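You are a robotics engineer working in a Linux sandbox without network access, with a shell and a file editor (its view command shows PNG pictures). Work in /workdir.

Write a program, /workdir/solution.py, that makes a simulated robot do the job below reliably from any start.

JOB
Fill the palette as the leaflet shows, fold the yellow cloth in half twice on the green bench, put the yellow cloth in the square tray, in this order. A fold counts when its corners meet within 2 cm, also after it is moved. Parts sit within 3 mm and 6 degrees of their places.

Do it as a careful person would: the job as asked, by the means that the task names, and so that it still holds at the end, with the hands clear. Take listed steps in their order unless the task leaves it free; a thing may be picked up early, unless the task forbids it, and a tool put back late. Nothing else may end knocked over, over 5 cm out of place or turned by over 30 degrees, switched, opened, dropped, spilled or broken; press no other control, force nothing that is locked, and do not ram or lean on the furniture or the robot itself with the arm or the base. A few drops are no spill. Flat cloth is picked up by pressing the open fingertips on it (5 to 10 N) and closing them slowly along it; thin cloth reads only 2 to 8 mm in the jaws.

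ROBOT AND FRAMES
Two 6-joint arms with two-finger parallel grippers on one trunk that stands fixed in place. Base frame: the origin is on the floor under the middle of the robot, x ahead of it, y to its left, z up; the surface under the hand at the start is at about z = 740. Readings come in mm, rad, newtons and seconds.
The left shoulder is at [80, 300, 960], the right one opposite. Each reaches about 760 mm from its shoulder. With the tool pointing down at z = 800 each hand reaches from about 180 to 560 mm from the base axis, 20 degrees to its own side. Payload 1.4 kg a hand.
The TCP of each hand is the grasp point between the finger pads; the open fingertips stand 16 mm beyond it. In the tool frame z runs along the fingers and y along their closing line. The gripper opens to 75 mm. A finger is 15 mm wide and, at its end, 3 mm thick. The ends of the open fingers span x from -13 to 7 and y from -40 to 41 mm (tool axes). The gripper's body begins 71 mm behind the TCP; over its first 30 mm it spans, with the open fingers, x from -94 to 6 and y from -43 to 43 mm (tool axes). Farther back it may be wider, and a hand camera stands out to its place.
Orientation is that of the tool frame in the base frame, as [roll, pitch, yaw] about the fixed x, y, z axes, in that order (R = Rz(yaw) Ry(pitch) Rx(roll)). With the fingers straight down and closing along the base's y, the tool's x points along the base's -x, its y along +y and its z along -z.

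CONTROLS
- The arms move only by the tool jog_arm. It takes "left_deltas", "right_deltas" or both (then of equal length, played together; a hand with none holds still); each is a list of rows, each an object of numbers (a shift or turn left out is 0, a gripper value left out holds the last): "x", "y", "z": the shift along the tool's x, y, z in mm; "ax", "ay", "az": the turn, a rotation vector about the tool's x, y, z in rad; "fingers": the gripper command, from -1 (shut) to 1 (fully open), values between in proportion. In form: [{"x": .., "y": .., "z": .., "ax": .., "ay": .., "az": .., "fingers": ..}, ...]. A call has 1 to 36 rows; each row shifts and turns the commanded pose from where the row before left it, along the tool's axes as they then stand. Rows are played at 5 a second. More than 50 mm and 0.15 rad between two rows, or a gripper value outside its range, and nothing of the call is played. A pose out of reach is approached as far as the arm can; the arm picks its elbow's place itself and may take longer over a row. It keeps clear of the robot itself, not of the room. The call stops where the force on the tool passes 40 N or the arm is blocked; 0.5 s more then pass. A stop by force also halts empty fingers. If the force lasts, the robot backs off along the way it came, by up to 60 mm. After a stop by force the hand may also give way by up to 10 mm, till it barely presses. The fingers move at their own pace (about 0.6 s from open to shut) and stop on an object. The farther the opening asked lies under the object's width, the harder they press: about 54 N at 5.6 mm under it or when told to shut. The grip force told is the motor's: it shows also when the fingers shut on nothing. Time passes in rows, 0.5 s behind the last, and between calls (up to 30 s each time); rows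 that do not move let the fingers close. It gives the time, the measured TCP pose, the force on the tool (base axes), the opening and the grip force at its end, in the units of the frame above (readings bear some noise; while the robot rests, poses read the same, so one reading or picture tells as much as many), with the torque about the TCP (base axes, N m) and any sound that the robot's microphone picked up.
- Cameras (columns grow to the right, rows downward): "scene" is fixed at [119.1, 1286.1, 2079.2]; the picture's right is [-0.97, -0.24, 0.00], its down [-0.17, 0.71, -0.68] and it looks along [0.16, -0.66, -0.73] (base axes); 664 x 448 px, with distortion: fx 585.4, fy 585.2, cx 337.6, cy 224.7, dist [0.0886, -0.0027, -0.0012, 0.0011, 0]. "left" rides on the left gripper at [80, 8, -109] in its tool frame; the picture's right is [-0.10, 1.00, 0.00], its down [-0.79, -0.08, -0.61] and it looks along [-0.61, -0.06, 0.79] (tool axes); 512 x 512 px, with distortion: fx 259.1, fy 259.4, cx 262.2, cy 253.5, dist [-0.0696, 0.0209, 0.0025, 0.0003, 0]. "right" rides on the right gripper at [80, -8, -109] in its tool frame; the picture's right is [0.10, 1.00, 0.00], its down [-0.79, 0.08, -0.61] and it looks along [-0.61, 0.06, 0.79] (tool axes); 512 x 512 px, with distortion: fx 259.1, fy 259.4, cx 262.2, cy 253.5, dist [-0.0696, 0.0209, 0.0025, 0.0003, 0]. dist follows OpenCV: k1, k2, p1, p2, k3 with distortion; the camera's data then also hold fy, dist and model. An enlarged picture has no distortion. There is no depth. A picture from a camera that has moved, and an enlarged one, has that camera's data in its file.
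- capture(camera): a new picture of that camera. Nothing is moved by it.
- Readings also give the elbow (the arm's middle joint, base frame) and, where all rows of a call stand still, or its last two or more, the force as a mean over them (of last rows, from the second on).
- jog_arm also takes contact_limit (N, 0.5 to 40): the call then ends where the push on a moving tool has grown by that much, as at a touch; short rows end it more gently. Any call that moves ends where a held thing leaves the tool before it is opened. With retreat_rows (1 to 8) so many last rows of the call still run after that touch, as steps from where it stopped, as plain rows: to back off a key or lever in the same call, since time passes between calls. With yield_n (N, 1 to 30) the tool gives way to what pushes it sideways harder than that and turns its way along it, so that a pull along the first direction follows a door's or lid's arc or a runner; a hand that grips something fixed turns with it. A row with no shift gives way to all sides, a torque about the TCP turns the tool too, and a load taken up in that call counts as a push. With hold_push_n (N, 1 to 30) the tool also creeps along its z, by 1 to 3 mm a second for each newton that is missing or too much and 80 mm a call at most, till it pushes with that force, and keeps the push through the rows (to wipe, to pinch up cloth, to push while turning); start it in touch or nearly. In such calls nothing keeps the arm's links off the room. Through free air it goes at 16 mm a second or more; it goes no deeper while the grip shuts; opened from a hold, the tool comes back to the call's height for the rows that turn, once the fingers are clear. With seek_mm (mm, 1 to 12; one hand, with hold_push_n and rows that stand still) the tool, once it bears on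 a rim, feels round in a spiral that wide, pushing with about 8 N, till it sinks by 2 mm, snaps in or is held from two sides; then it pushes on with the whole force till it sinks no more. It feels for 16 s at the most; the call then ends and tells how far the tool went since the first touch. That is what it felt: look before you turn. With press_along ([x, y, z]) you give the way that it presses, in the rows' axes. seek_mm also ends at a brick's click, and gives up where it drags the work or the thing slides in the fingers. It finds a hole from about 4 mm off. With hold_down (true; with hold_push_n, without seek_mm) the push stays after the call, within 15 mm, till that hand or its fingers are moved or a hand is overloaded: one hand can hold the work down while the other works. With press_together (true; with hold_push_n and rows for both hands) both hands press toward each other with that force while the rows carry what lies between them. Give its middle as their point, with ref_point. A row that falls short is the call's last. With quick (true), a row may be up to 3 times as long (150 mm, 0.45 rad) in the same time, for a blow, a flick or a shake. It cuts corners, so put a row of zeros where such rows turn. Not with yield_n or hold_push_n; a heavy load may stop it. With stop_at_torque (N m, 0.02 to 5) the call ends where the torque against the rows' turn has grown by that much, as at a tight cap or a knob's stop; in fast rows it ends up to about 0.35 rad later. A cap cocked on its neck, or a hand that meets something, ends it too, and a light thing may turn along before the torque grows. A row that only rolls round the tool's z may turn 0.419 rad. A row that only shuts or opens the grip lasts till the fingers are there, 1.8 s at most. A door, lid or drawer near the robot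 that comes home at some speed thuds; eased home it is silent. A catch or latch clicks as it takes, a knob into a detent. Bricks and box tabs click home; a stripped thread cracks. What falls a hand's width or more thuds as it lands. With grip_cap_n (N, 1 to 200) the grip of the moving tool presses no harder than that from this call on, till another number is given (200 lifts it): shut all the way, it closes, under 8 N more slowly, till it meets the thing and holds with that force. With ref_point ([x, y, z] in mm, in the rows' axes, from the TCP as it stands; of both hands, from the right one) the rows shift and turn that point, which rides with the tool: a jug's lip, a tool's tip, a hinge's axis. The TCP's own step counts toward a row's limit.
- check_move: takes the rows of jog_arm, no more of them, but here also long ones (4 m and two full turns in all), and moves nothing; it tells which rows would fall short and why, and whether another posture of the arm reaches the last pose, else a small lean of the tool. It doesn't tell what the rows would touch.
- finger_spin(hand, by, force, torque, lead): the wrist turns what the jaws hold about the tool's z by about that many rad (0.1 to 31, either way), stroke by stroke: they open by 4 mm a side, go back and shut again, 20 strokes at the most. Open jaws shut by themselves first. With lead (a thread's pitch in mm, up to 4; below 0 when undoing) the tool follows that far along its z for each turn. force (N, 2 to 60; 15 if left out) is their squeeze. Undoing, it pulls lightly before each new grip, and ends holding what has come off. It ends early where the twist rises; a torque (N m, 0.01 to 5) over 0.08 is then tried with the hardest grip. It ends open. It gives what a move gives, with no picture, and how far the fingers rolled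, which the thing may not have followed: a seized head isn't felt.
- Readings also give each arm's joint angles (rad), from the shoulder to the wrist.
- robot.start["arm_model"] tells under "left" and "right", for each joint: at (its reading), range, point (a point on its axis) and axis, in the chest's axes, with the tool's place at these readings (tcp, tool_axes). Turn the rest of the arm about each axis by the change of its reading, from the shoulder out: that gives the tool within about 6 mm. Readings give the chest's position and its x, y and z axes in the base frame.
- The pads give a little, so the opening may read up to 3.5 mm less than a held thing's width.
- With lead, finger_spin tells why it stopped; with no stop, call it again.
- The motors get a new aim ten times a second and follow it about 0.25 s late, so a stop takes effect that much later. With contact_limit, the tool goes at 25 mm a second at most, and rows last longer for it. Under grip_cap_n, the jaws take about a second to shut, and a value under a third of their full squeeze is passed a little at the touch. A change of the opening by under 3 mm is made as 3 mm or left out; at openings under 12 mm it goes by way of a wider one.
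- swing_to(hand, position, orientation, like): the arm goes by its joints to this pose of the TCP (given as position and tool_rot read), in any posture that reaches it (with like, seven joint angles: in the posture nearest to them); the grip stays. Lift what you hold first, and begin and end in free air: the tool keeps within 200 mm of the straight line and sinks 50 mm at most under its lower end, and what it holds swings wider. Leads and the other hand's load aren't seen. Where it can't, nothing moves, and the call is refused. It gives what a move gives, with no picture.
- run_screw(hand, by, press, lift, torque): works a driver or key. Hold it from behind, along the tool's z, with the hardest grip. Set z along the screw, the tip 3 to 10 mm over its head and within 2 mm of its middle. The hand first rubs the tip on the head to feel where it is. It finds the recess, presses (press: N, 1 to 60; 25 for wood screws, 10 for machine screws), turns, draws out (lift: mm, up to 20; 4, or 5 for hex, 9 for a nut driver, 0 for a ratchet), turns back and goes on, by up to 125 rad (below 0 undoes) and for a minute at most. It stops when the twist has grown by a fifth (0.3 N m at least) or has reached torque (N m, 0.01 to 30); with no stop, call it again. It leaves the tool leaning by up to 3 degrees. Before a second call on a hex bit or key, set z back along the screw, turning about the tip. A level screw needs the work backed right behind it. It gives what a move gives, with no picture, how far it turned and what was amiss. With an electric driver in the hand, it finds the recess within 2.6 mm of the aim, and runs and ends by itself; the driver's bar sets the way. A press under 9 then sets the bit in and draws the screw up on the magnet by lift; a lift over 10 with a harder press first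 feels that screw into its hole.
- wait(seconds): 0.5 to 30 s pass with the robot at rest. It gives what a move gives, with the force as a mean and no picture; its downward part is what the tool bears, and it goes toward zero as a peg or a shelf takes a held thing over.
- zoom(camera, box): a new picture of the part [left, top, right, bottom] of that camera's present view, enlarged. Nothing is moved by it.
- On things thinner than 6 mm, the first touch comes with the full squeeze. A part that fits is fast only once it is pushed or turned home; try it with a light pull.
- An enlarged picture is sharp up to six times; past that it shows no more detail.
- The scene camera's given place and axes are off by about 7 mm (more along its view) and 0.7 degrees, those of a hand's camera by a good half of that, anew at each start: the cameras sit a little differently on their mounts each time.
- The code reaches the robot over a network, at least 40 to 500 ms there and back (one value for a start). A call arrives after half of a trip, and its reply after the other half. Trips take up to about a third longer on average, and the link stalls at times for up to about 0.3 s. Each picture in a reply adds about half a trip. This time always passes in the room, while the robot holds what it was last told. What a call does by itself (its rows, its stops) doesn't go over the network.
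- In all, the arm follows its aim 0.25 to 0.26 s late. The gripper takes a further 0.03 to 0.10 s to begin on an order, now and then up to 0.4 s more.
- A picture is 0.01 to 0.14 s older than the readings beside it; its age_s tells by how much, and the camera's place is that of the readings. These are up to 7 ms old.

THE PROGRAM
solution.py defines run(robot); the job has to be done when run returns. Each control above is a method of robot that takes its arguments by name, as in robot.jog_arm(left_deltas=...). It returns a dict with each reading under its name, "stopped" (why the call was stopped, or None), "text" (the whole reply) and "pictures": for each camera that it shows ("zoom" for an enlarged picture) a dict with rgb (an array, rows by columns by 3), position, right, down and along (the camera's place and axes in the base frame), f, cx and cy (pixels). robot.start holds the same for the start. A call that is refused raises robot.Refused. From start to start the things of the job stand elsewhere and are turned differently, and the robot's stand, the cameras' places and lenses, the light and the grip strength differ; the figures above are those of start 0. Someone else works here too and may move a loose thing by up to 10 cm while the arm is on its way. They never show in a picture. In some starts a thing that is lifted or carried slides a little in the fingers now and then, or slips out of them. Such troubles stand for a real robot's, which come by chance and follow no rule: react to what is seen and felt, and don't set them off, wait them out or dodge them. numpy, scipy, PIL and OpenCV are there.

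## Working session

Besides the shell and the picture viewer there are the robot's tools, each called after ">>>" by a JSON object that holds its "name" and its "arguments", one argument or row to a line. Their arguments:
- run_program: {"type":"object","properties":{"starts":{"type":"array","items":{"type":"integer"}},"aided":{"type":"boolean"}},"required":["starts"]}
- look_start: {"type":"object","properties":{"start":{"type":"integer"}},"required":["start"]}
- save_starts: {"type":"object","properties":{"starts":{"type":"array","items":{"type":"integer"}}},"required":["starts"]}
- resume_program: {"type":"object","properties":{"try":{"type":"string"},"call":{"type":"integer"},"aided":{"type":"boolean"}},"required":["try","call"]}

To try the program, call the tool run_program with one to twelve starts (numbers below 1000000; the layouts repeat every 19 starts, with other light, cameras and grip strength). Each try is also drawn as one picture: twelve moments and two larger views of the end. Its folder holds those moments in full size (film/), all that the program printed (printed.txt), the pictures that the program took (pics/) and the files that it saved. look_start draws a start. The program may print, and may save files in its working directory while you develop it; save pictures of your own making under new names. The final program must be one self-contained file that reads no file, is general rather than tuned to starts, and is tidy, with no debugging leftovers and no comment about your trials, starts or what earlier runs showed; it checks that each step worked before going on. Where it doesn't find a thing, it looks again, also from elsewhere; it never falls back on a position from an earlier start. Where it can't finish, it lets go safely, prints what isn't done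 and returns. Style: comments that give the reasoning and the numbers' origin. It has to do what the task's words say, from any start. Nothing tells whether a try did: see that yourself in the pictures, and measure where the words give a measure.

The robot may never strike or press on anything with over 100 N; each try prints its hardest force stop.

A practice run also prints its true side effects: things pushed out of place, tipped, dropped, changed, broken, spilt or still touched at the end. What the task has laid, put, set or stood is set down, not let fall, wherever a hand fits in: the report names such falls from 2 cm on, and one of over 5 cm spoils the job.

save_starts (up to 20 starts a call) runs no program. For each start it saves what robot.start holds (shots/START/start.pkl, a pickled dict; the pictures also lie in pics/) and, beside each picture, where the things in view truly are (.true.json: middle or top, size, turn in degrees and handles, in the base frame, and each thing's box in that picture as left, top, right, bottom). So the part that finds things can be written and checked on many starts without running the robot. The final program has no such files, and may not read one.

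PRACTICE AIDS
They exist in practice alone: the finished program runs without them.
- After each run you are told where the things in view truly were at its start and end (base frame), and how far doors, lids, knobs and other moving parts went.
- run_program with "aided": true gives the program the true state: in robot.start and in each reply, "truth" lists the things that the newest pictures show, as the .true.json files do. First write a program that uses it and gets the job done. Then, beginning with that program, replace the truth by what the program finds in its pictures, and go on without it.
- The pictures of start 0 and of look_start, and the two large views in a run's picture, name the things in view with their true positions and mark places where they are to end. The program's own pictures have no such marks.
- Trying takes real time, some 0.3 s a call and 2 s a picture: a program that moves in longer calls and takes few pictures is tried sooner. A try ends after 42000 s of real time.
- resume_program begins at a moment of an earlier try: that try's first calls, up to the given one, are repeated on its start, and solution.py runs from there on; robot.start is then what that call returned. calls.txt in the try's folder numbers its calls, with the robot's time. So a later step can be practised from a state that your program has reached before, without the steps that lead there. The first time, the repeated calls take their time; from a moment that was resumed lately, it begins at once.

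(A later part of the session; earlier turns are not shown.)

```bash
cd /workdir; cat exp/e35.py; cat exp/common.py; cat exp/dev.py; cat exp/cl.py; cat exp/e38.py
```

```text
ORDER=[19,6,9,2,10,21,25,14,28,38,44,47]; N=ORDER.index(START) if START in ORDER and 'N' not in os.environ else int(os.environ.get('N',0))
DEV_BITE=[36,40][N//2%2]; DEV_ALONG=26; DEV_FLAP2=8; DEV_H2=14; DEV_PITCH=0.8
DEV_SPAN=132; DEV_SHORT_R=44; DEV_BITE4=[40,34][N//4%2]
DEV_WAY=[[(0.03,36),(0.12,52)],[(0.5,55)],[(0.85,48)],[(0.94,40),(1,26)]]
def DEV_STEP(arm,layers): return [1.0,2.0][N%2] if TAG[0]=='fold2' and arm.side>0 else 2.0
def DEV_SHAKE(): return N%3==2
def second(F): return F.fold_again()
NL,NR=level(0.75*np.pi),level(1.25*np.pi)
def attempt(F,now):
    rig=F.rig; L,R=rig.arms; I=lambda D:np.round(D).astype(int).tolist()
    TAG[0]='round%d'%ROUND[0]; ROUND[0]+=1; F.holds={}
    see(F,F.place if F.cloth is None else F.cloth.middle if F.folded else F.place)
    if F.folded:
        TAG[0]='open%d'%ROUND[0]; F.open_up(); print('open',end=' ')
        if F.in_tray: F.make_room(); F.in_tray=False
        return
    F.misses+=1
    if not F.spread(): print('spread',end=' '); return
    F.misses=0; F.folded=True
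    TAG[0]='pat'; F.pat_border(); report('PAT'); TAG[0]='check1'
    g=[F.gap_at(F.corners[a],o,[0.2]) for a,o in ((L,NL),(R,NR))]
    c=see(F,at_height([F.hem+80,F.place[1]],BENCH)); D=report('FOLD1'); print('fold1',I(D[:2]),I(np.minimum(g,99)),c.lies_as(SIDE,SIDE/2),*now())
    if D[1]>32: return
    TAG[0]='fold2'; low=F.fold_again(); TAG[0]='stack'; D=report('FOLD2'); g=F.gap_at(low,NL,hidden=[low]); print('  fold2',I(D[-1]),I(min(g,99)),*now())
    if 16<D[-1]<32:
        F.smooth(L,low,NL); D=report('PAT2'); g=F.gap_at(low,NL,hidden=[low]); print('  pat',I(D[-1]),I(min(g,99)))
    c=see(F,low+[75,-75,0])
    if D[-1]>34: return
    TAG[0]='tray'; F.put_in_tray(); D=report('TRAY'); TAG[0]='intray'; rig.move(R,parked(R))
    c=see(F,F.tray[:3,3]); rig.move(R,parked(R)); g=F.gap_at(c.frame()[3],NL,(0.2,-0.05)); print('  tray',I(D[-1]),I(min(g,99)),*now())
    if D[-1]>20: return
    F.move_tray(F.tray_home,20,0.2); print('HOME',I(report('HOME')[-1])); return True
def main(rig,pal):
    LIMIT[:]=[rig.robot.time+3000,8,time.time()-T0+2500]; F=Folder(rig,pal); now=lambda:('call',rig.robot.calls,round(time.time()-T0))
    TAG[0]='room'; F.make_room(); dev_clear(F)
    while time.time()-T0<2100:
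        try:
            if attempt(F,now): return
        except Disturbed as e:
            trouble(e); print('!'+str(e)[:30],end=' '); F.put_down()
def dev_clear(F):
    "carries pans that lie in the cloth's place onto the palette"
    rig=F.rig; a=rig.left; k=0
    for n,t in list(TRUTH.items()):
        if 'paint' not in n or t['centre'][1]>F.place[1]+SIDE/2+32 or F.bench.grid.sample(F.bench.to_cloth,np.array([t['centre']]))[0]<1 or t['centre'][1]>F.palette[1,3]-112 and t['centre'][1]>F.place[1]+SIDE/2+20: continue
        p=np.array(t['centre'],float); T=stance(F.bench,a,at_height(p,max(744,t['foot_top_z'][1]-12)),t['yaw']*DEG)
        if T is None: continue
        rig.move(a,above(a,BENCH+70),above(a,BENCH+70,T),shifted(T,UP*25),opening=42); rig.play({a:[T]},step=15); rig.fingers([a],0)
        rig.play({a:[above(a,BENCH+70),leaning(a,apply(F.palette,[-60+45*(k%3),25-50*(k//3),0])*[1,1,0]+UP*(BENCH+70),0),leaning(a,apply(F.palette,[-60+45*(k%3),25-50*(k//3),0])*[1,1,0]+UP*(BENCH+24),0)]}); rig.fingers([a],45); k+=1
    rig.move(a,above(a)); note('cleared',k)
def stack(): 
    C=own(); return at_height(C.mean(0),BENCH)
def views(F,arm,p):
    rig=F.rig
    for yaw,lean in ((0.3,0.0),(-1.3,0.35)):
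        T=camera_on(arm,hand_down(yaw,lean),p,190,(0,-0.35)); T=above(arm,BENCH+60,T)
        if F.bench.allows(arm,T,BENCH+40,0.04): rig.move(arm,T,opening=JAW); rig.look(arm,p,150)
IDX=[]
_report=report
def report(tag):
    C=own()
    if tag=='  back':
        o=np.argsort(C[:,2]); h,t=sorted(o[:2],key=lambda i:-C[i,1]),sorted(o[2:],key=lambda i:-C[i,1]); IDX[:]=[h[0],t[0],t[1],h[1]]
    if not IDX or TAG[0].startswith('round'): return _report(tag)
    C=C[IDX]; t=TRUTH['yellow cloth']; D=sorted(norm(C[i]-C[j]) for i in range(4) for j in range(i)); I=lambda v:np.round(v).astype(int).tolist()
    if D[-1]>200: note(tag,'L1',I(C[0]),'2-1',I(C[1]-C[0]),'| L4',I(C[3]),'3-4',I(C[2]-C[3]),'d',I([norm(C[1]-C[0]),norm(C[2]-C[3])]),'top',t['top_z'],'log',len(LOG))
    else: note(tag,'L1',I(C[0]),'2',I(C[1]-C[0]),'3',I(C[2]-C[0]),'4',I(C[3]-C[0]),'max',I(D[-1]),'top',t['top_z'],'log',len(LOG))
    return D
def inspect(F,arm,p,outward):
    rig=F.rig
    for lean in (0.32,0.05):
        for turn in (0,0.3,-0.3,0.6,-0.6):
            T=above(arm,BENCH+50,camera_on(arm,hand_down(heading(-outward)+turn,lean),p,190,(0,-0.35)))
            if F.bench.allows(arm,T,BENCH+40,0.04): rig.move(arm,T,opening=JAW); rig.look(arm,p,170); break
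def trouble(e): note('TROUBLE',e,[(f.name,f.lineno) for f in traceback.extract_tb(e.__traceback__)][1:])
ROUND=[0]
def spread_and_fold(F,mid,rounds):
    for _ in range(rounds):
        TAG[0]='round%d'%ROUND[0]; ROUND[0]+=1
        try:
            see(F,mid); mid=F.place; F.holds={}
            if F.spread(): return True
        except Disturbed as e:
            trouble(e); F.put_down(); mid=F.cloth.middle
def DEV_HELD(arm): return apply(inverse(arm.pose),own()[IDX][2:]).round().astype(int).tolist()
def DEV_SCENE(rig,p): scene_at(rig,p+[75,-50,0],280)


# ---- dev helpers
import pickle,time,os,traceback
np.set_printoptions(precision=1,suppress=True,linewidth=200)
LOG=[]; TAG=['']; TRUTH={}; LIMIT=[900,3,3000]; TROUBLES=[0]; T0=time.time()
class Spy:
    def __init__(s,robot): s.r=robot; s.start=robot.start; s.Refused=robot.Refused; s.time=robot.start.get('time',0); s.note(robot.start); s.last=robot.start
    def note(s,r):
        for t in r.get('truth') or []:
            if 'centre' in t: TRUTH[t['name']]=t
        s.time=r.get('time',s.time); s.last=r
        if 'time' in r: s.reading=r
    def __getattr__(s,n):
        f=getattr(s.r,n)
        def g(**k):
            s.calls=s.__dict__.get('calls',0)+1
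            if s.time-s.start.get('time',0)>LIMIT[0] or time.time()-T0>LIMIT[2]: raise KeyboardInterrupt('watchdog time')
            if TROUBLES[0]>LIMIT[1]: raise KeyboardInterrupt('watchdog troubles')
            r=f(**k); s.note(r)
            if 'time' in r and 'yellow cloth' in TRUTH: print(s.calls,TAG[0],r['time'],r['left_position'],r['right_position'],r['left_gripper_width'],r['right_gripper_width'],r['left_ft_force'][2],r['right_ft_force'][2],TRUTH['yellow cloth']['own_corners'],file=open('trace.txt','a'))
            odd=[x for x in r if len(x)>22 and 'joint' not in x and 'times' not in x]
            if odd or r.get('stopped'): note('  call',s.calls,n,r.get('stopped'),[(x,r[x]) for x in odd])
            return r
        return g
_look=Rig.look
def look(self,arm,*a):
    v=_look(self,arm,*a)
    LOG.append(dict(cam=arm.name,tag=TAG[0],pic=dict(rgb=v.rgb,f=v.focal[0],fy=v.focal[1],cx=v.centre[0],cy=v.centre[1],dist=v.dist),read=v.read,width=v.width,errors=arm.errors.copy(),given=arm.given_mount,wb=arm.white_balance,
        truth={k:dict(t) for k,t in TRUTH.items()},time=self.robot.time,call=self.robot.__dict__.get('calls',0),poses={a.name:a.pose for a in self.arms},widths={a.name:a.width for a in self.arms}))
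    v.index=len(LOG)-1
    return v
Rig.look=look
class Jpg:
    def __init__(s,a): s.b=cv2.imencode('.jpg',np.ascontiguousarray(a),[cv2.IMWRITE_JPEG_QUALITY,93,cv2.IMWRITE_JPEG_SAMPLING_FACTOR,cv2.IMWRITE_JPEG_SAMPLING_FACTOR_444])[1]
    def __reduce__(s): return cv2.imdecode,(s.b,1)
def save(**k): pickle.dump([dict(l,pic=dict(l['pic'],rgb=Jpg(l['pic']['rgb']))) for l in LOG],open('log.pkl','wb')); pickle.dump(k,open('state.pkl','wb'))
def true_pose(name):
    t=TRUTH[name]; return pose(t['centre'],rot_z(t['yaw']*DEG))
START=int(os.path.basename(os.getcwd()).split('start')[-1].split('_')[0]) if 'start' in os.path.basename(os.getcwd()) else -1
def setup(robot,fresh=False):
    "rig with the calibration cached for this start"
    robot=Spy(robot); f=f'/workdir/cal/{START}.pkl'
    if os.path.exists(f) and not fresh:
        c=pickle.load(open(f,'rb'))
        if 'left' not in robot.start.get('pictures',{}) or 'right' not in robot.start['pictures']:
            robot.start=dict(robot.wait(seconds=.5)); robot.start['pictures']={n:dict(p,rgb=np.zeros((512,512,3),'u1')) for n,p in c['pics'].items()}
        rig=Rig(robot)
        for a in rig.arms: a.given_mount=c[a.name]['given']; a.set_errors(c[a.name]['errors']); a.white_balance=c[a.name]['wb']
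        return rig,c['pal']
    rig=Rig(robot); TAG[0]='cal'; pal=calibrate(rig)
    pics={n:{k:v for k,v in robot.start['pictures'][n].items() if k!='rgb'} for n in ('left','right')}
    c={a.name:dict(given=a.given_mount,errors=a.errors,wb=a.white_balance) for a in rig.arms}|dict(pal=pal,pics=pics)
    pickle.dump(c,open('cal.pkl','wb'))
    try: pickle.dump(c,open(f,'wb'))
    except Exception as e: print('cannot cache',e)
    return rig,pal
def scene(rig,box=None,tag=None):
    p=(rig.robot.capture(camera='scene')['pictures']['scene'] if box is None else rig.robot.zoom(camera='scene',box=box)['pictures']['zoom'])
    LOG.append(dict(cam='scene',tag=tag or TAG[0],pic=p,truth={k:dict(t) for k,t in TRUTH.items()},time=rig.robot.time,call=rig.robot.calls))
def scene_at(rig,p,size=500,tag=None):
    c=rig.robot.start['pictures'].get('scene') or pickle.load(open(f'/workdir/shots/{START}/start.pkl','rb'))['pictures']['scene']
    q=apply(inverse(camera_pose(c)),p); u=q[:2]/q[2]*c['f']+[c['cx'],c['cy']]; h=size/2/q[2]*c['f']
    u=np.clip(u,h,[664-h,448-h]); scene(rig,[int(u[0]-h),int(u[1]-h),int(u[0]+h),int(u[1]+h)],tag)
def own(): return np.array(TRUTH['yellow cloth']['own_corners'])
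def run(robot):
    t0=time.time(); rig=None
    try:
        rig,pal=setup(robot); main(rig,pal)
    except (Exception,KeyboardInterrupt) as e:
        tb=traceback.extract_tb(e.__traceback__); print('EXC',repr(e)[:150],[(f.name,f.lineno) for f in tb][1:])
    finally:
        save(**STATE); print('real',round(time.time()-t0),rig and rig.robot.time)
STATE={}
def note(*a):
    TROUBLES[0]+=str(a[0]).startswith('TROUBLE'); print(*a,file=open('notes.txt','a'))
def pan_errs(pans):
    o=[]
    for p in pans:
        tn=min([k for k in TRUTH if 'paint' in k],key=lambda k:norm(p.middle-TRUTH[k]['centre'])); u=TRUTH[tn]
        o.append(f"{p.hue}/{tn.split()[0]} {p.middle-u['centre']} {np.arccos(p.pose[2,2])/DEG:.0f}/{u['tilt']} {p.shade:.2f}")
    return o
def report(tag):
    C=own(); t=TRUTH['yellow cloth']; D=sorted(norm(C[i]-C[j]) for i in range(4) for j in range(i))
    note(tag,C.astype(int).tolist(),'d',np.round(D).astype(int),t['lies_open'],t['top_z'])
    return D
def DEV_PANS(points):
    return np.any([norm(points[...,:2]-t['centre'][:2])<18 for k,t in TRUTH.items() if 'paint' in k],axis=0)
def see(F,mid):
    F.cloth=c=see_cloth(F.rig,mid); f=c.frame(); report('SEEN')
    note('  area %.2f'%(c.area/SIDE**2),c.whole,norm(f-np.roll(f,1,0)),'call',F.rig.robot.calls,'log',len(LOG),'t',F.rig.robot.time)
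    for k in c.corners: note('    ',k.point[:2],'h %.0f doubt %.1f true %.0f'%(k.height,k.doubt,norm(own()[:,:2]-k.point[:2]).min()))
    return c
import json
RNG=np.random.default_rng(START+1000*int(os.path.basename(os.getcwd())[:3]) if START>=0 else 0)
def DEV_PINCH(layers,corner):
    o,w=[[(-6,42),(8,32),(8,44)],[(-10,46),(8,40)],None,[(-12,62),(8,50)]][layers-1][RNG.integers(3 if layers==1 else 2)]
    return o,w,float(RNG.choice([5,9]))
def DEV_TRIAL(arm,corner,point,inward,**k):
    C=own(); s=np.sign(arm.pose[:3,1]@inward) or 1; H=apply(inverse(arm.pose),C)*[1,s,1]; H=H[np.argsort(norm(H))][:k['layers']]
    k=dict(k,tag=TAG[0],arm=arm.name[0],x=point[0],y=point[1],doubt=corner.doubt,w1=arm.width,log=len(LOG)-1)
    k={a:(round(float(b),1) if not isinstance(b,str) else b) for a,b in k.items()}; k['held']=H.round().astype(int).tolist()
    print(json.dumps(k),file=open('trials.txt','a')); note('  pinch',k['arm'],k['outer'],k['open'],k['force'],'w',k['w0'],k['w1'],k['held'])
class TrueCorner:
    def __init__(s,p,mid): s.point=at_height(p,BENCH); s.inward=unit(at_height(mid-p,0)); s.height=0; s.doubt=0
def true_flat():
    C=own(); S=norm(C-np.roll(C,1,0)); m=C.mean(0)
    if S.min()<275 or TRUTH['yellow cloth']['lies_open']<0.92 or C[:,2].max()>756: return None
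    C=sorted(C,key=lambda c:heading(c-m))
    return [TrueCorner(c,m) for c in C] if abs(heading(C[1]-C[0]))<0.3 else None
ORDERED=np.array([276,195,741])+np.array([[0,0,0],[5,9,1],[2,9,10],[6,8,11]])
def DEV_STEP(*a): return 2.0
SITE,BITE,PITCH,HIGH=70,36,0.8,58
def main(rig,pal):
    LIMIT[:]=[300,8,900]; F=restore(rig,pal,'053',46); L,R=rig.arms; C0[:]=own()[IDX]
    frame=F.cloth.frame(); way=unit(frame[2]+frame[3]-frame[0]-frame[1]); far=np.cross(way,UP)
    goal=pose(at_height((frame[0]+frame[1])/2-way*(TRAY_HALF+32),TRAY_FLOOR),rot_z(heading(way)-np.pi/2))
    rig.move(L,above(L),parked(L)); slide_tray(rig,F.bench,F.tray,goal); F.tray=goal
    rig.move_both({R:[parked(R)],L:[F.sideways(L,frame[0]+far*SITE+way*30+UP*110,way)]},opening=40)
    rim=frame[0]+far*SITE; rig.move(L,above(L,BENCH+45,F.ploughing(L,rim,way,BITE)),opening=BITE)
    rim=at_height(outermost(rig.look(L,rim,200),rim,-way,40,8),BENCH); rim=rim+far*(SITE-(rim-frame[0])@far); print(frame[0],rim,TRUTH['square tray']['centre'],goal[:3,3])
    T=F.ploughing(L,rim,way,BITE); pinch(rig,L,T,BITE,9,level(yaw_of(T)+np.pi/2),2.0,2.0); shot(rig,L,'closed')
    s=at_height(tips_of(L.pose),BENCH); inside=at_height(F.tray[:3,3]-way*56-far*(80-SITE)-s,0)
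    def go(tag,*st):
        rig.move(L,*[F.sideways(L,s+inside*k+UP*up,way,p) for k,up,p in st],step=16); shot(rig,L,tag); scene_at(rig,tips_of(L.pose)+[0,50,-30],330)
    rig.play({L:[above(L,tips_of(L.pose)[2]+14,L.pose)]},step=10)
    go('pitched',(-0.03,24,PITCH)); go('lifted',(0.03,42,PITCH),(0.12,HIGH,PITCH)); go('wall',(0.45,HIGH,PITCH)); go('inside',(0.8,50,PITCH)); go('laid',(0.92,40,PITCH),(1,24,PITCH))
    F.let_go([L],26); shot(rig,L,'free'); rig.move(L,leaning(L,F.tray[:3,3]+[-30,60,190],0),opening=JAW); rig.look(L,F.tray[:3,3],300); report('TRAY')
```

```bash
cd /workdir; cat src/60_clothsee.py src/50_tray.py
```

```text
# ------------------------------------------------------------------ seeing the cloth

SIDE = 308.0           # of the square cloth, measured on pictures of it spread out
CLOTH_TOP = BENCH + 1.5


class Tip:
    """A point of the cloth's outline in one picture, as it would lie if it were flat on the bench."""

    def __init__(self, view, one, other):
        """`one` and `other` are the outline's points on its two sides, from the tip outward."""
        lines = []
        for side in (one[3:], other[3:]):
            middle = side.mean(0)
            along = np.linalg.svd(side - middle)[2][0]
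            lines.append((middle, along * np.sign(along @ (side[-1] - side[0]))))
        (a, self.first), (b, self.second) = lines
        meet = a + self.first * np.linalg.lstsq(np.column_stack([self.first, -self.second]), b - a, rcond=None)[0][0]
        self.blunt = norm(meet - one[0])
        self.bent = max(np.std(np.cross(side - middle, along)[:, 2]) for side, (middle, along) in zip((one[3:], other[3:]), lines))
        self.point = meet if self.blunt < 3 else one[0]
        self.inward = unit(self.first + self.second)
        self.angle = np.arccos(np.clip(self.first @ self.second, -1, 1))
        self.view = view
        # A real corner that lies flat is square, straight to 0.25 mm and sharp to 1.5 mm; the end of a fold is rounder.
        self.doubt = (abs(self.angle - np.pi / 2) / (35 * DEG) + max(0, self.bent - 0.25) / 0.5 + max(0, self.blunt - 1.5) / 1.5)


def tips_in(view, reach=22):
    """The pointed parts of the cloth's outline, each judged by `reach` mm on both sides."""
    yellow = cv2.morphologyEx(materials(view)[2].astype(np.uint8), cv2.MORPH_OPEN, np.ones((2, 2), np.uint8))
    clear = cv2.erode(view.clear_of_hand().astype(np.uint8), np.ones((5, 5), np.uint8), borderValue=0)
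    tips = []
    for contour in cv2.findContours(yellow, cv2.RETR_EXTERNAL, cv2.CHAIN_APPROX_NONE)[0]:
        if cv2.contourArea(contour) < 1000:
            continue
        pixels = ndimage.gaussian_filter1d(contour[:, 0].astype(float), 1.0, axis=0, mode="wrap")
        points = view.on_plane(pixels, CLOTH_TOP)
        run = np.r_[0, np.cumsum(norm(np.diff(points, axis=0)))]
        steps = np.arange(0, run[-1], 1.0)
        free = np.interp(steps, run, sample(clear, pixels)) > 0.99
        points = np.column_stack([np.interp(steps, run, column) for column in points.T])
        sense = np.sign(np.cross(points, np.roll(points, -1, axis=0))[:, 2].sum())
        turn = 0
        for span in (reach // 3, reach):
            back, ahead = points - np.roll(points, span, axis=0), np.roll(points, -span, axis=0) - points
            turn = turn + sense * np.arctan2(np.cross(back, ahead)[:, 2], (back * ahead).sum(1)) / 2
        peaks = (turn == ndimage.maximum_filter1d(turn, reach, mode="wrap")) & (turn > 45 * DEG)
        for index in np.flatnonzero(peaks & ndimage.minimum_filter1d(free, reach + 1, mode="wrap")):
            sides = [(index + way * np.arange(reach)) % len(points) for way in (-1, 1)]
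            tips.append(Tip(view, *(points[side[free[side]]] for side in sides)))
    return tips


def crossing(sightings):
    """Where the rays (view, point on the bench) meet, and by how much they miss that place."""
    across = [np.eye(3) - np.outer(ray, ray) for ray in (unit(point - view.pose[:3, 3]) for view, point in sightings)]
    points = [point for _, point in sightings]
    lowest = 0.003 * np.outer(UP, UP)  # a lone ray ends on the bench
    meet = np.linalg.solve(sum(across) + lowest, sum(A @ point for A, point in zip(across, points)) + lowest @ points[0])
    return meet, max(norm(A @ (meet - point)) for A, point in zip(across, points))


class Corner:
    """Where the rays to some tips meet, and how doubtful it is that a real corner lies flat there."""

    def __init__(self, tips):
        self.point, self.miss = crossing([(tip.view, tip.point) for tip in tips])
        self.height = self.point[2] - CLOTH_TOP
        self.inward = unit(sum(tip.inward for tip in tips))
        lone = len({tip.view.arm for tip in tips}) == 1
        self.doubt = np.median([tip.doubt for tip in tips]) + max(0, self.height - 6) / 15 + 0.7 * lone
        self.point[2] = BENCH


class End:
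    """A place to take the cloth by: a `flat` corner, or else something pointed. Its merit tells how likely a corner is in it."""

    def __init__(self, point, inward, merit, flat=False, height=0.0):
        self.point, self.inward, self.merit, self.flat, self.height = point, inward, merit, flat, max(height, 0)


class Cloth:
    """The cloth as pictures from several places show it."""

    grid = Grid((100, -600), (800, 600), 2.0)

    def __init__(self, views):
        grid = self.grid
        yellow, other = np.zeros((2,) + grid.shape)
        for view in views:
            mask = ndimage.binary_fill_holes(materials(view)[2])
            yellow += view.from_above(mask, grid, CLOTH_TOP)
            other += view.from_above(view.clear_of_hand(4) & ~mask, grid, CLOTH_TOP)
        self.mask = ndimage.binary_fill_holes(largest_part(ndimage.binary_opening(yellow > other + 0.4, iterations=2)))
        self.points = grid.points(BENCH)[self.mask]
        self.area = len(self.points) * grid.cell ** 2
        if self.area < 4000:
            raise Disturbed("the cloth is nowhere to be seen")
        self.middle = self.points.mean(0)
        self.whole = (yellow + other)[ndimage.binary_dilation(self.mask, iterations=2)].min() > 0.3
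        to_cloth = depth_inside(~self.mask, grid.cell)
        tips = sorted((tip for view in views for tip in tips_in(view) if grid.sample(to_cloth, tip.point[None])[0] < 25), key=lambda tip: tip.doubt)
        self.corners = []
        while tips:
            same = [tips.pop(0)]
            for tip in sorted(tips, key=lambda tip: norm(tip.point - same[0].point)):
                joined = Corner(same + [tip])
                if all(tip.view is not each.view for each in same) and tip.inward @ same[0].inward > 0.6 and joined.miss < 5 and -12 < joined.height < 50:
                    same.append(tip)
                    tips.remove(tip)
            if all(norm(Corner(same).point - corner.point) > 12 for corner in self.corners):
                self.corners.append(Corner(same))

    def frame(self):
        """The corners of the smallest rectangle round the cloth: near right, far right, far left, near left."""
        box = np.array([at_height(xy, BENCH) for xy in cv2.boxPoints(cv2.minAreaRect(self.points[:, :2].astype(np.float32)))])
        return np.array(sorted(box, key=lambda corner: heading(corner - box.mean(0))))

    def lies_as(self, length, width):
        """Whether the outline fills a rectangle of about that size; the round of a fold adds some millimetres."""
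        frame = self.frame()
        sides = np.sort(norm(frame[:2] - frame[1:3]))
        return np.abs(sides - [width + 5, length + 5]).max() < 25 and self.area > 0.8 * sides.prod()

    def corner_near(self, point, within):
        return min((corner for corner in self.corners if norm(corner.point - point) < within), key=lambda corner: corner.doubt, default=None)

    def ends(self):
        """Flat corners, the narrow lobes that the corners of a heap roll up into, and what else is pointed."""
        grid, places, ends = self.grid, self.grid.points(BENCH), []
        # A disc of 30 mm radius that is moved about in the outline gets within 13 mm of a square corner.
        core = depth_inside(self.mask, grid.cell) > 30
        beyond = (depth_inside(~core, grid.cell) - 30) * self.mask
        labels, count = ndimage.label(beyond > 4)
        for cell in ndimage.maximum_position(beyond, labels, range(1, count + 1)):
            if beyond[cell] > 15 and core.any():
                point = places[cell]
                last = places[(labels == labels[cell]) & (beyond > beyond[cell] - 15)].mean(0)
                inward = unit(min(places[core], key=lambda place: norm(place - last)) - last)
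                ends.append(End(last + inward * ((point - last) @ inward), inward, min(beyond[cell], 45) / 30))
        for corner in self.corners:
            wedge = corner.point + 55 * np.array([level(heading(corner.inward) + turn) for turn in (-0.5, 0, 0.5)])
            flat = corner.doubt < 2 and grid.sample(self.mask, wedge).min() > 0.5
            merit = np.interp(corner.doubt, [0.6, 2, 6], [1.5, 0.6, 0.2]) if flat else np.interp(corner.doubt, [2, 6], [0.5, 0.2])
            rivals = [end for end in ends if norm(end.point - corner.point) < 35]
            if all(end.merit < merit for end in rivals):
                ends = [end for end in ends if end not in rivals] + [End(corner.point, corner.inward, merit, flat, corner.height)]
        return ends


def see_cloth(rig, middle):
    """Both hands look down on the cloth, on its near part and on its far part."""
    draw_back(rig)
    for _ in range(3):
        views = []
        for x in np.clip(middle[0] + np.array([-105, 10]), [255, 300], [400, 470]):
            places = {arm: np.array([x, np.clip(middle[1], -130, 130) + arm.side * 150, 1000]) for arm in rig.arms}
            rig.move_both({arm: [leaning(arm, place, 0.0)] for arm, place in places.items()}, opening=JAW)
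            views += [rig.look(arm, middle, 470) for arm in rig.arms]
        cloth = Cloth(views)
        if cloth.whole and norm(cloth.middle - middle) < 110:
            break
        middle = cloth.middle
    return cloth


def yellow_near(view, point, reach):
    """The places level with a point, and within a reach of it, at which a picture shows the nearest piece of cloth."""
    grid, z = Grid(point - reach, point + reach, 0.6), max(point[2], CLOTH_TOP)
    places = grid.points(z)
    distance = norm(places - point)
    yellow = ndimage.binary_opening(view.from_above(materials(view)[2], grid, z) > 0.5, iterations=2) & (distance < reach)
    labels, _ = ndimage.label(yellow)
    return places[yellow & (labels == labels.flat[np.where(yellow, distance, np.inf).argmin()])]


def outermost(view, point, outward, reach, band=np.inf):
    """The cloth's last point along a direction, near a point and within a band about the line through it; or None."""
    places = yellow_near(view, point, reach)
    places = places[abs((places - point) @ np.cross(UP, outward)) < band]
    if len(places) < 50:
        return None
    along = places @ outward
    last = places[along > along.max() - 0.7].mean(0)
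    return last if norm(last - point) < reach - 4 else None


def rims_in(view, yellow):
    """Mask of the thin lines and sharp steps in the cloth; stains and shadows are softer or shorter."""
    bright = view.colour[..., :2].sum(2)
    bright = bright / np.sqrt(blur(bright, 6) + 20)  # grain grows with the root of the brightness
    x, y = np.mgrid[-9:10, -9:10]
    fine, soft = np.zeros((2,) + bright.shape)
    for angle in np.arange(12) * np.pi / 12:
        for lines, width in ((fine, 1.2), (soft, 3.0)):
            across, along = (x * np.cos(angle) + y * np.sin(angle)) / width, (y * np.cos(angle) - x * np.sin(angle)) / 3.5
            bell = np.exp(-(across ** 2 + along ** 2) / 2)
            kernel = bell * (across ** 2 - (bell * across ** 2).sum() / bell.sum()) / bell.sum()
            np.maximum(lines, abs(cv2.filter2D(bright, -1, kernel)), out=lines)
    labels, _ = ndimage.label(fine > 2 * np.median(fine[yellow]) + 0.3 * ndimage.maximum_filter(soft, 5), np.ones((3, 3)))
    lengths = np.array([0] + [np.hypot(*[part.stop - part.start for part in box]) for box in ndimage.find_objects(labels)])
    return (lengths > 26)[labels]


def stacked_corners(view, corner, outward):
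    """The corners that a close picture shows where several ought to meet, the top one first; None if no flat one lies on top.

    The top corner is the tip of the outermost wedge of cloth that no rim crosses. The others show in the outline.
    """
    tint = blur(view.colour[..., 0] - view.colour[..., 2], 0.8)  # the cloth tints the shadow beside it, but only faintly
    yellow = materials(view)[2] & (tint > 0.3 * ndimage.maximum_filter(tint, 9)) & (tint > 0.17 * ndimage.maximum_filter(tint, 45))
    yellow = ndimage.binary_fill_holes(largest_part(ndimage.binary_opening(yellow, iterations=2)))
    if not yellow.any():
        return None
    grid, z = Grid(corner - 100, corner + 100, 0.5), CLOTH_TOP + 4
    places = grid.points(z)
    cloth, hidden = view.from_above(yellow, grid, z) > 0.5, view.from_above(view.clear_of_hand(4), grid, z) < 0.5
    smooth = cloth & (view.from_above(rims_in(view, yellow), grid, z) < 0.3)
    wedge = np.zeros((281, 281), np.float32)
    cv2.fillConvexPoly(wedge, np.int32([140.5 - cells * level(heading(outward) + turn)[:2] for cells, turn in ((0, 0), (124, -0.42), (124, 0.42))]), 1)
    fits = smooth & (cv2.filter2D((~smooth & ~hidden).astype(np.float32), -1, wedge) < 2.5)
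    if not fits.any():
        return None
    columns, rows = max(cv2.findContours(cloth.astype(np.uint8), cv2.RETR_EXTERNAL, cv2.CHAIN_APPROX_NONE)[0], key=len)[:, 0].T
    outline, share = places[rows, columns], blur(cloth, 5)[rows, columns]
    seen = ~ndimage.binary_dilation(hidden, iterations=8)[rows, columns] & (norm(outline - corner) < 55)
    if not seen.any():
        return None
    # Cloth fills half of the ring round a point of a straight edge, a quarter of that round a corner.
    sharp = seen & (share == ndimage.minimum_filter1d(share, 25, mode="wrap")) & (share < 0.36)
    top, last = (points[(points @ outward).argmax()] for points in (places[fits], outline[seen]))
    return np.vstack([top + outward * 1.5, last, outline[sharp]])


# ------------------------------------------------------------------ the tray

TRAY_HALF, TRAY_WALL = 110.0, 6.0
TRAY_FLOOR, TRAY_TOP = BENCH + 5, BENCH + 30


def find_tray(views):
    """The tray's pose at the height of its floor, turned by less than 45 degrees."""
    def shape(x, y):
        out = np.maximum(abs(x), abs(y)) - TRAY_HALF
        band, around = (out > -18) & (out < 0), (out >= 0) & (out < 18)
        return band / band.sum() - around / around.sum()

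    # Upright walls stand where the pictures show wood both at their foot and at their top.
    grid = Bench.grid
    wood, other = np.zeros((2,) + grid.shape)
    for view in views:
        green, wooden, _ = materials(view)
        wood += view.from_above(wooden, grid, TRAY_TOP)
        other += np.maximum(view.from_above(green, grid, BENCH), view.from_above(green, grid, TRAY_TOP))
    score, T = match_shape(np.clip(wood, 0, 1) * np.clip(1 - other, 0, 1), grid, shape, 185, np.arange(-45, 45, 1.5) * DEG)
    if score < 0.55:
        raise Disturbed("the tray is nowhere to be seen")
    return shifted(T, UP * TRAY_FLOOR)


def slide_tray(rig, bench, tray, goal):
    """Takes the tray by its right wall, and slides it along the bench to another pose: sideways first, then in or out."""
    arm = rig.right
    wall = at_height(apply(tray, [0, TRAY_WALL / 2 - TRAY_HALF, 0]), TRAY_TOP - 14)
    moves = [T @ inverse(tray) for T in (shifted(goal, [tray[0, 3] - goal[0, 3], 0, 0]), goal)]
    ways = [(cost, T) for cost, T in stances(bench, arm, wall, heading(tray[:3, 1]))
            if all(bench.allows(arm, move @ T, BENCH + 25, 0.04) for move in moves)]
    if not ways:
        raise Disturbed("the hand can't get at the tray")
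    T = min(ways, key=lambda way: way[0])[1]
    rig.move(arm, above(arm), above(arm, BENCH + 90, T), shifted(T, UP * 30), opening=26)
    rig.settle({arm: shifted(T, UP * 30)}, 2, 2)
    rig.move(arm, T, step=10)
    rig.fingers([arm], 0)
    held = 2 < arm.width < 10
    if held:
        rig.move(arm, *[move @ T for move in moves], step=15)
    rig.fingers([arm], 22)
    rig.move(arm, shifted(arm.pose, UP * 30), above(arm), step=25)
    if not held:
        raise Disturbed("the jaws didn't close on the tray")
```

```bash
cd /workdir; cat src/35_bench.py
```

```text
# ------------------------------------------------------------------ the bench

# Under white light the bench has a hue of 85 to 110 degrees and a saturation near 0.18; board
# and tray have 30 to 35 and 0.4 to 0.55, the cloth 37 to 50 (60 in a glare) and 0.6 or more.
TIPS = np.array([1.0, 0.0, 16.0])  # the middle of the fingertips' ends, in tool axes


def hue_and_saturation(colour):
    hsv = cv2.cvtColor(np.asarray(colour, np.float32).reshape(-1, 1, 3), cv2.COLOR_RGB2HSV).reshape(np.shape(colour))
    return hsv[..., 0], hsv[..., 1]


def materials(view):
    """Masks of the bench's green, of wood and of the cloth's yellow."""
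    hue, saturation = hue_and_saturation(blur(view.colour, 0.7))
    clear = view.clear_of_hand()
    green = (hue > 62) & (hue < 135) & (saturation > 0.085) & (saturation < 0.32)
    yellow = (hue < 64) & (saturation > np.interp(hue, [33, 38, 50], [1.0, 0.55, 0.38]))
    wood = (hue > 27) & (hue < 42) & (saturation > 0.25) & (saturation < 0.66) & ~yellow
    return green & clear, wood & clear, yellow & clear


def depth_inside(mask, cell):
    """How far (mm) each cell of a mask lies from its edge."""
    return cv2.distanceTransform(mask.astype(np.uint8), cv2.DIST_L2, cv2.DIST_MASK_PRECISE) * cell


def largest_part(mask):
    labels, count = ndimage.label(mask)
    return labels == np.bincount(labels.ravel(), minlength=2)[1:].argmax() + 1


def on_tips(point, R):
    """The TCP pose that puts the fingertips at a point."""
    return pose(point - R @ TIPS, R)


def tips_of(T):
    return apply(T, TIPS)


class Bench:
    """Maps of the bench, from pictures that both hands take from high above it."""

    grid = Grid((100, -600), (860, 760), 3.0)

    def __init__(self, views, palette):
        self.views, grid = views, self.grid
        votes = np.zeros((5,) + grid.shape)
        for view in views:
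            green, wood, yellow = materials(view)
            # At half a pan's height, a cell is free air if bench or board shows behind it.
            for index, (mask, height) in enumerate([(green, 0), (wood, 9), (yellow, 5), (green | wood, 14), (view.clear_of_hand(), 14)]):
                votes[index] += view.from_above(mask, grid, BENCH + height)
        green, self.wood, yellow, free = votes[:4] > 0.5 * np.maximum(votes[4], 1)
        self.bare = ndimage.binary_opening(votes[0] > 0.5, iterations=2)
        self.cloth = largest_part(ndimage.binary_opening(yellow, iterations=2))
        self.to_cloth = depth_inside(~self.cloth, grid.cell)
        points = grid.points(PALETTE_TOP)
        local = apply(inverse(palette), points)
        self.palette = within(local[..., 0], local[..., 1], np.add(PALETTE_HALF, 4))
        x, y = points[..., 0], points[..., 1]
        self.near = np.percentile(np.where(green, x, np.inf).min(1)[green.any(1)], 30)
        self.right_end = np.percentile(np.where(green, y, np.inf).min(0)[green.any(0)], 30)
        # All else that stands there is either large, as the leaflet and the shelves are, or may be a pan.
        standing = ~free & ~self.palette & (self.to_cloth > 6)
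        solid = depth_inside(depth_inside(~standing, grid.cell) < 7, grid.cell) > 40
        self.large = depth_inside(~solid, grid.cell) < 36
        self.small = standing & ~self.large & (x > self.near)
        self.far = ndimage.minimum_filter1d(np.where(self.large & (x > 450), x, x.max()).min(1), 11)

    def has_room(self, points):
        """Whether points are clear of what stands at the back; the leaflet leans back by 0.73 mm a mm."""
        far = np.interp(points[:, 1], self.grid.low[1] + np.arange(len(self.far)) * self.grid.cell, self.far)
        return np.all(points[:, 0] < far + 0.6 * (points[:, 2] - BENCH))

    def allows(self, arm, T, floor=BENCH + 30, margin=0.05, opening=JAW):
        """Whether the arm reaches T, with the hand's body above `floor` and all of the hand in free room."""
        body = apply(T, hand_points(opening)[4:])
        return body[:, 2].min() > floor and hand_is_clear(arm, T, BENCH - 25, margin, opening) and self.has_room(body)


def survey(rig, palette):
    """Looks over the whole bench with both hands, near to far, and parks them."""
    views = []
    rig.move_both({arm: [above(arm)] for arm in rig.arms}, opening=JAW)
    for x, z, lean in ((250, 1020, 0.0), (380, 1000, 0.15), (460, 1020, 0.42)):
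        rig.move_both({arm: [pose([x, y, z], hand_down(0, lean))] for arm, y in zip(rig.arms, (330, -180))})
        views += [rig.look(arm) for arm in rig.arms]
    rig.move(rig.right, parked(rig.right))
    return Bench(views, palette)


def above(arm, height=BENCH + 130, T=None):
    """A pose, or the present one, raised till the fingertips are at a height; far out it also draws back."""
    low = arm.goal if T is None else T
    T = shifted(low, UP * max(0, height - tips_of(low)[2]))
    while arm.slack(T) < 0.02 and norm(T[:2, 3] - arm.base[:2]) > 300:
        T = shifted(T, -5 * level(heading(T[:3, 3] - arm.base)))
    return T if arm.slack(T) >= 0 else arm.within_reach(low)


def draw_back(rig):
    """Raises both hands, and takes those that are near the middle out toward their own sides."""
    rig.move_both({arm: [above(arm, BENCH + 100)] for arm in rig.arms})
    rig.move_both({arm: [above(arm, BENCH + 130, shifted(arm.goal, [0, arm.side * max(0, 200 - arm.side * arm.goal[1, 3]), 0]))] for arm in rig.arms})


def step_aside(rig, arm, by):
    """After a mishap: lifts a hand off what it is at and takes it toward its own side, as far as it gets."""
    arm.aim = arm.read
    for shift in ([0, arm.side * 8, 45], [0, arm.side * by, 30]):
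        rig.play({arm: [arm.within_reach(shifted(arm.pose, shift))]}, step=25)


def hover(rig, bench, arm, point, distance, turn=0.0):
    """Brings a hand's camera to look at a point from as steeply above as it gets; tells whether it could."""
    outward = heading(point - arm.base)
    for lean in np.arange(0, 0.9, 0.08):
        for yaw in (turn, turn + 0.9, turn - 0.9, 1.7, -1.7):
            T = camera_on(arm, hand_down(outward + yaw, lean, outward), point, distance, (0, -0.55))
            if tips_of(T)[2] > BENCH + 70 and bench.allows(arm, T, BENCH + 90, 0.08):
                rig.move(arm, above(arm, min(tips_of(T)[2], BENCH + 100)), T)
                return True
    return False


def leaning(arm, tips, yaw, margin=0.08):
    """The fingertips at a point, the hand turned to `yaw` and leant outward no more than the reach needs."""
    for lean in np.arange(0, 1.5, 0.05):
        T = on_tips(tips, hand_down(yaw, lean, heading(tips - arm.base)))
        if arm.slack(T) > margin:
            return T
    raise Disturbed("a point is out of reach")


def yaw_of(T):
    return heading(np.cross(T[:3, 1], UP))


def stances(bench, arm, tips, across):
    """The poses with the fingertips on a point and the jaws closing along a heading, each with its cost."""
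    for yaw in (across - np.pi / 2, across + np.pi / 2):
        for lean in np.arange(-0.49, 0.71, 0.07):
            T = on_tips(tips, hand_down(yaw, lean))
            if bench.allows(arm, T, BENCH + 25, 0.07) and arm.slack(shifted(T, UP * 35)) > 0.02:
                yield abs(lean) + 0.2 * abs(arm.joints(T)[5]), T


def stance(bench, arm, tips, across):
    return min(stances(bench, arm, tips, across), key=lambda each: each[0], default=(0, None))[1]


def eased(arm, T):
    """A stance, leant about its closing line till the arm has room to press and to lift there."""
    for lean in sorted(np.arange(-6, 7) * 0.05, key=abs):
        leant = on_tips(tips_of(T), T[:3, :3] @ rot_y(lean))
        if min(arm.slack(shifted(leant, UP * up)) for up in (-5, 25)) > 0.04:
            return leant
    raise Disturbed("a point is out of reach")


def pitched(T, way, angle):
    """A pose turned about its fingertips, so that the hand leans toward a level direction."""
    return on_tips(tips_of(T), rot(np.cross(UP, way) * angle) @ T[:3, :3])


def tilt_for(step, opening):
    """The tilt at which one fingertip stands `step` mm lower than the other; by 0.17 rad the cloth is caught."""
    return min(np.arctan2(step, opening + 3), 0.17)


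def bearing(arm, T, force):
    """The pose to command, so that the soft joints hold the hand at T while its fingertips bear on something with a force."""
    q = arm.motors_for(T)
    levers = np.array([tips_of(arm.forward(q + turn)) - tips_of(arm.forward(q)) for turn in np.eye(6) * 1e-4]) / 1e-4
    return arm.true_of(arm.forward(q + levers @ force / 1000 / STIFFNESS))


def pinch(rig, arm, T, opening, force, way=None, step=0.0, lead=None):
    """Presses the open fingertips on cloth from close above, and shuts them slowly along it.

    A level hand takes only the top layer. To take all layers at a rim that is `step` mm thick, the
    outer finger is kept that much lower, on the bench, and ploughs `way` toward the inner one.
    """
    way = level(heading(T[:3, 1])) if way is None else way
    T = pitched(T, -way, tilt_for(step, opening))
    rig.move(arm, shifted(T, UP * 10), step=20, opening=opening)
    rig.settle({arm: shifted(T, UP * 10)}, 1.5, 3)
    rig.play({arm: [shifted(T, -UP * 2)]}, step=6)
    # A command that only goes down would also push the hand some 20 mm away from its shoulder.
    push = 0 * UP if lead is None else way * lead - UP * force * 0.85
    if lead is not None:
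        rig.play({arm: [bearing(arm, T, push)]}, step=6, loaded=True)
    down, forward, axis = np.array([-UP, way * (step > 0), np.cross(way, UP)]) @ T[:3, :3]

    def press(widths, turns):
        rows = [row(forward * go / 2, axis * turn, width) for width, turn, go in zip(widths, turns, -np.diff(widths, prepend=widths[0]))]
        return rig.send({arm: rows}, hold_push_n=force, press_along=down.tolist(), ref_point=TIPS.tolist())

    press([opening] * (7 if lead is None else 4), [0] * 7)  # the soft joints take two seconds to build up the push, and tilt the hand as they do
    down_at = arm.pose
    for _ in range(3):
        widths = [opening, *np.linspace(opening, 0, int(opening / 4) + 1), 0]  # the jaws mangle steps under 3 mm
        tilt = np.arcsin(arm.pose[2, 1] * np.sign(arm.pose[:3, 1] @ way))
        stopped = press(widths, np.diff([tilt] + [tilt_for(step, width) for width in widths]))
        # The robot takes a ridge that shifts in the jaws for a thing that it has lost, and stops.
        if "left the tool" not in (stopped or ""):
            break
        opening = arm.width
    arm.opening, arm.aim = 0, arm.read_of(bearing(arm, arm.pose, push))
    return down_at


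def draw_cloth_aside(rig, bench, height):
    """Takes the cloth where it is widest, and draws it to a bare place away from the pans."""
    grid, points = bench.grid, bench.grid.points(BENCH)
    middle = points[np.unravel_index(depth_inside(bench.cloth, grid.cell).argmax(), grid.shape)]
    taken = depth_inside(bench.bare | (bench.to_cloth < 12), grid.cell) < 12
    # A hidden pan most likely lies under the cloth's side that is toward the palette.
    cost = 2.0 * taken + (bench.to_cloth < 35) * np.clip(0.3 + (points[..., 1] - middle[1]) / 100, 0, 1.5)
    moves = []
    for by in (length * level(angle) for length in (70, 100, 130) for angle in np.arange(0, 2 * np.pi, 0.25)):
        for arm in rig.arms:
            if norm((middle + by - arm.base)[:2]) < 540 and 270 < (middle + by)[0] < 510:
                moves.append((grid.sample(cost, points[bench.cloth] + by).mean() + norm(middle - arm.base) / 5000, arm, by))
    _, arm, by = min(moves, key=lambda move: move[0], default=(0, None, None))
    T = arm and stance(bench, arm, middle, heading(cv2.PCACompute(points[bench.cloth], None)[1][0]) + np.pi / 2)
    if T is None:
        raise Disturbed("the hand can't get at the cloth")
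    note('aside', arm.name, middle, by)  #dev
    rig.move(rig.other(arm), above(rig.other(arm)), parked(rig.other(arm)))
    rig.move(arm, above(arm), above(arm, BENCH + 90, T), opening=55)
    pinch(rig, arm, T, 55, 5.0)
    rig.play({arm: [leaning(arm, middle + share * by + UP * z, yaw_of(T)) for share, z in ((0, height), (1, height), (1, 12))]}, step=25)
    rig.fingers([arm], 55)
    rig.move(arm, above(arm), parked(arm))
```

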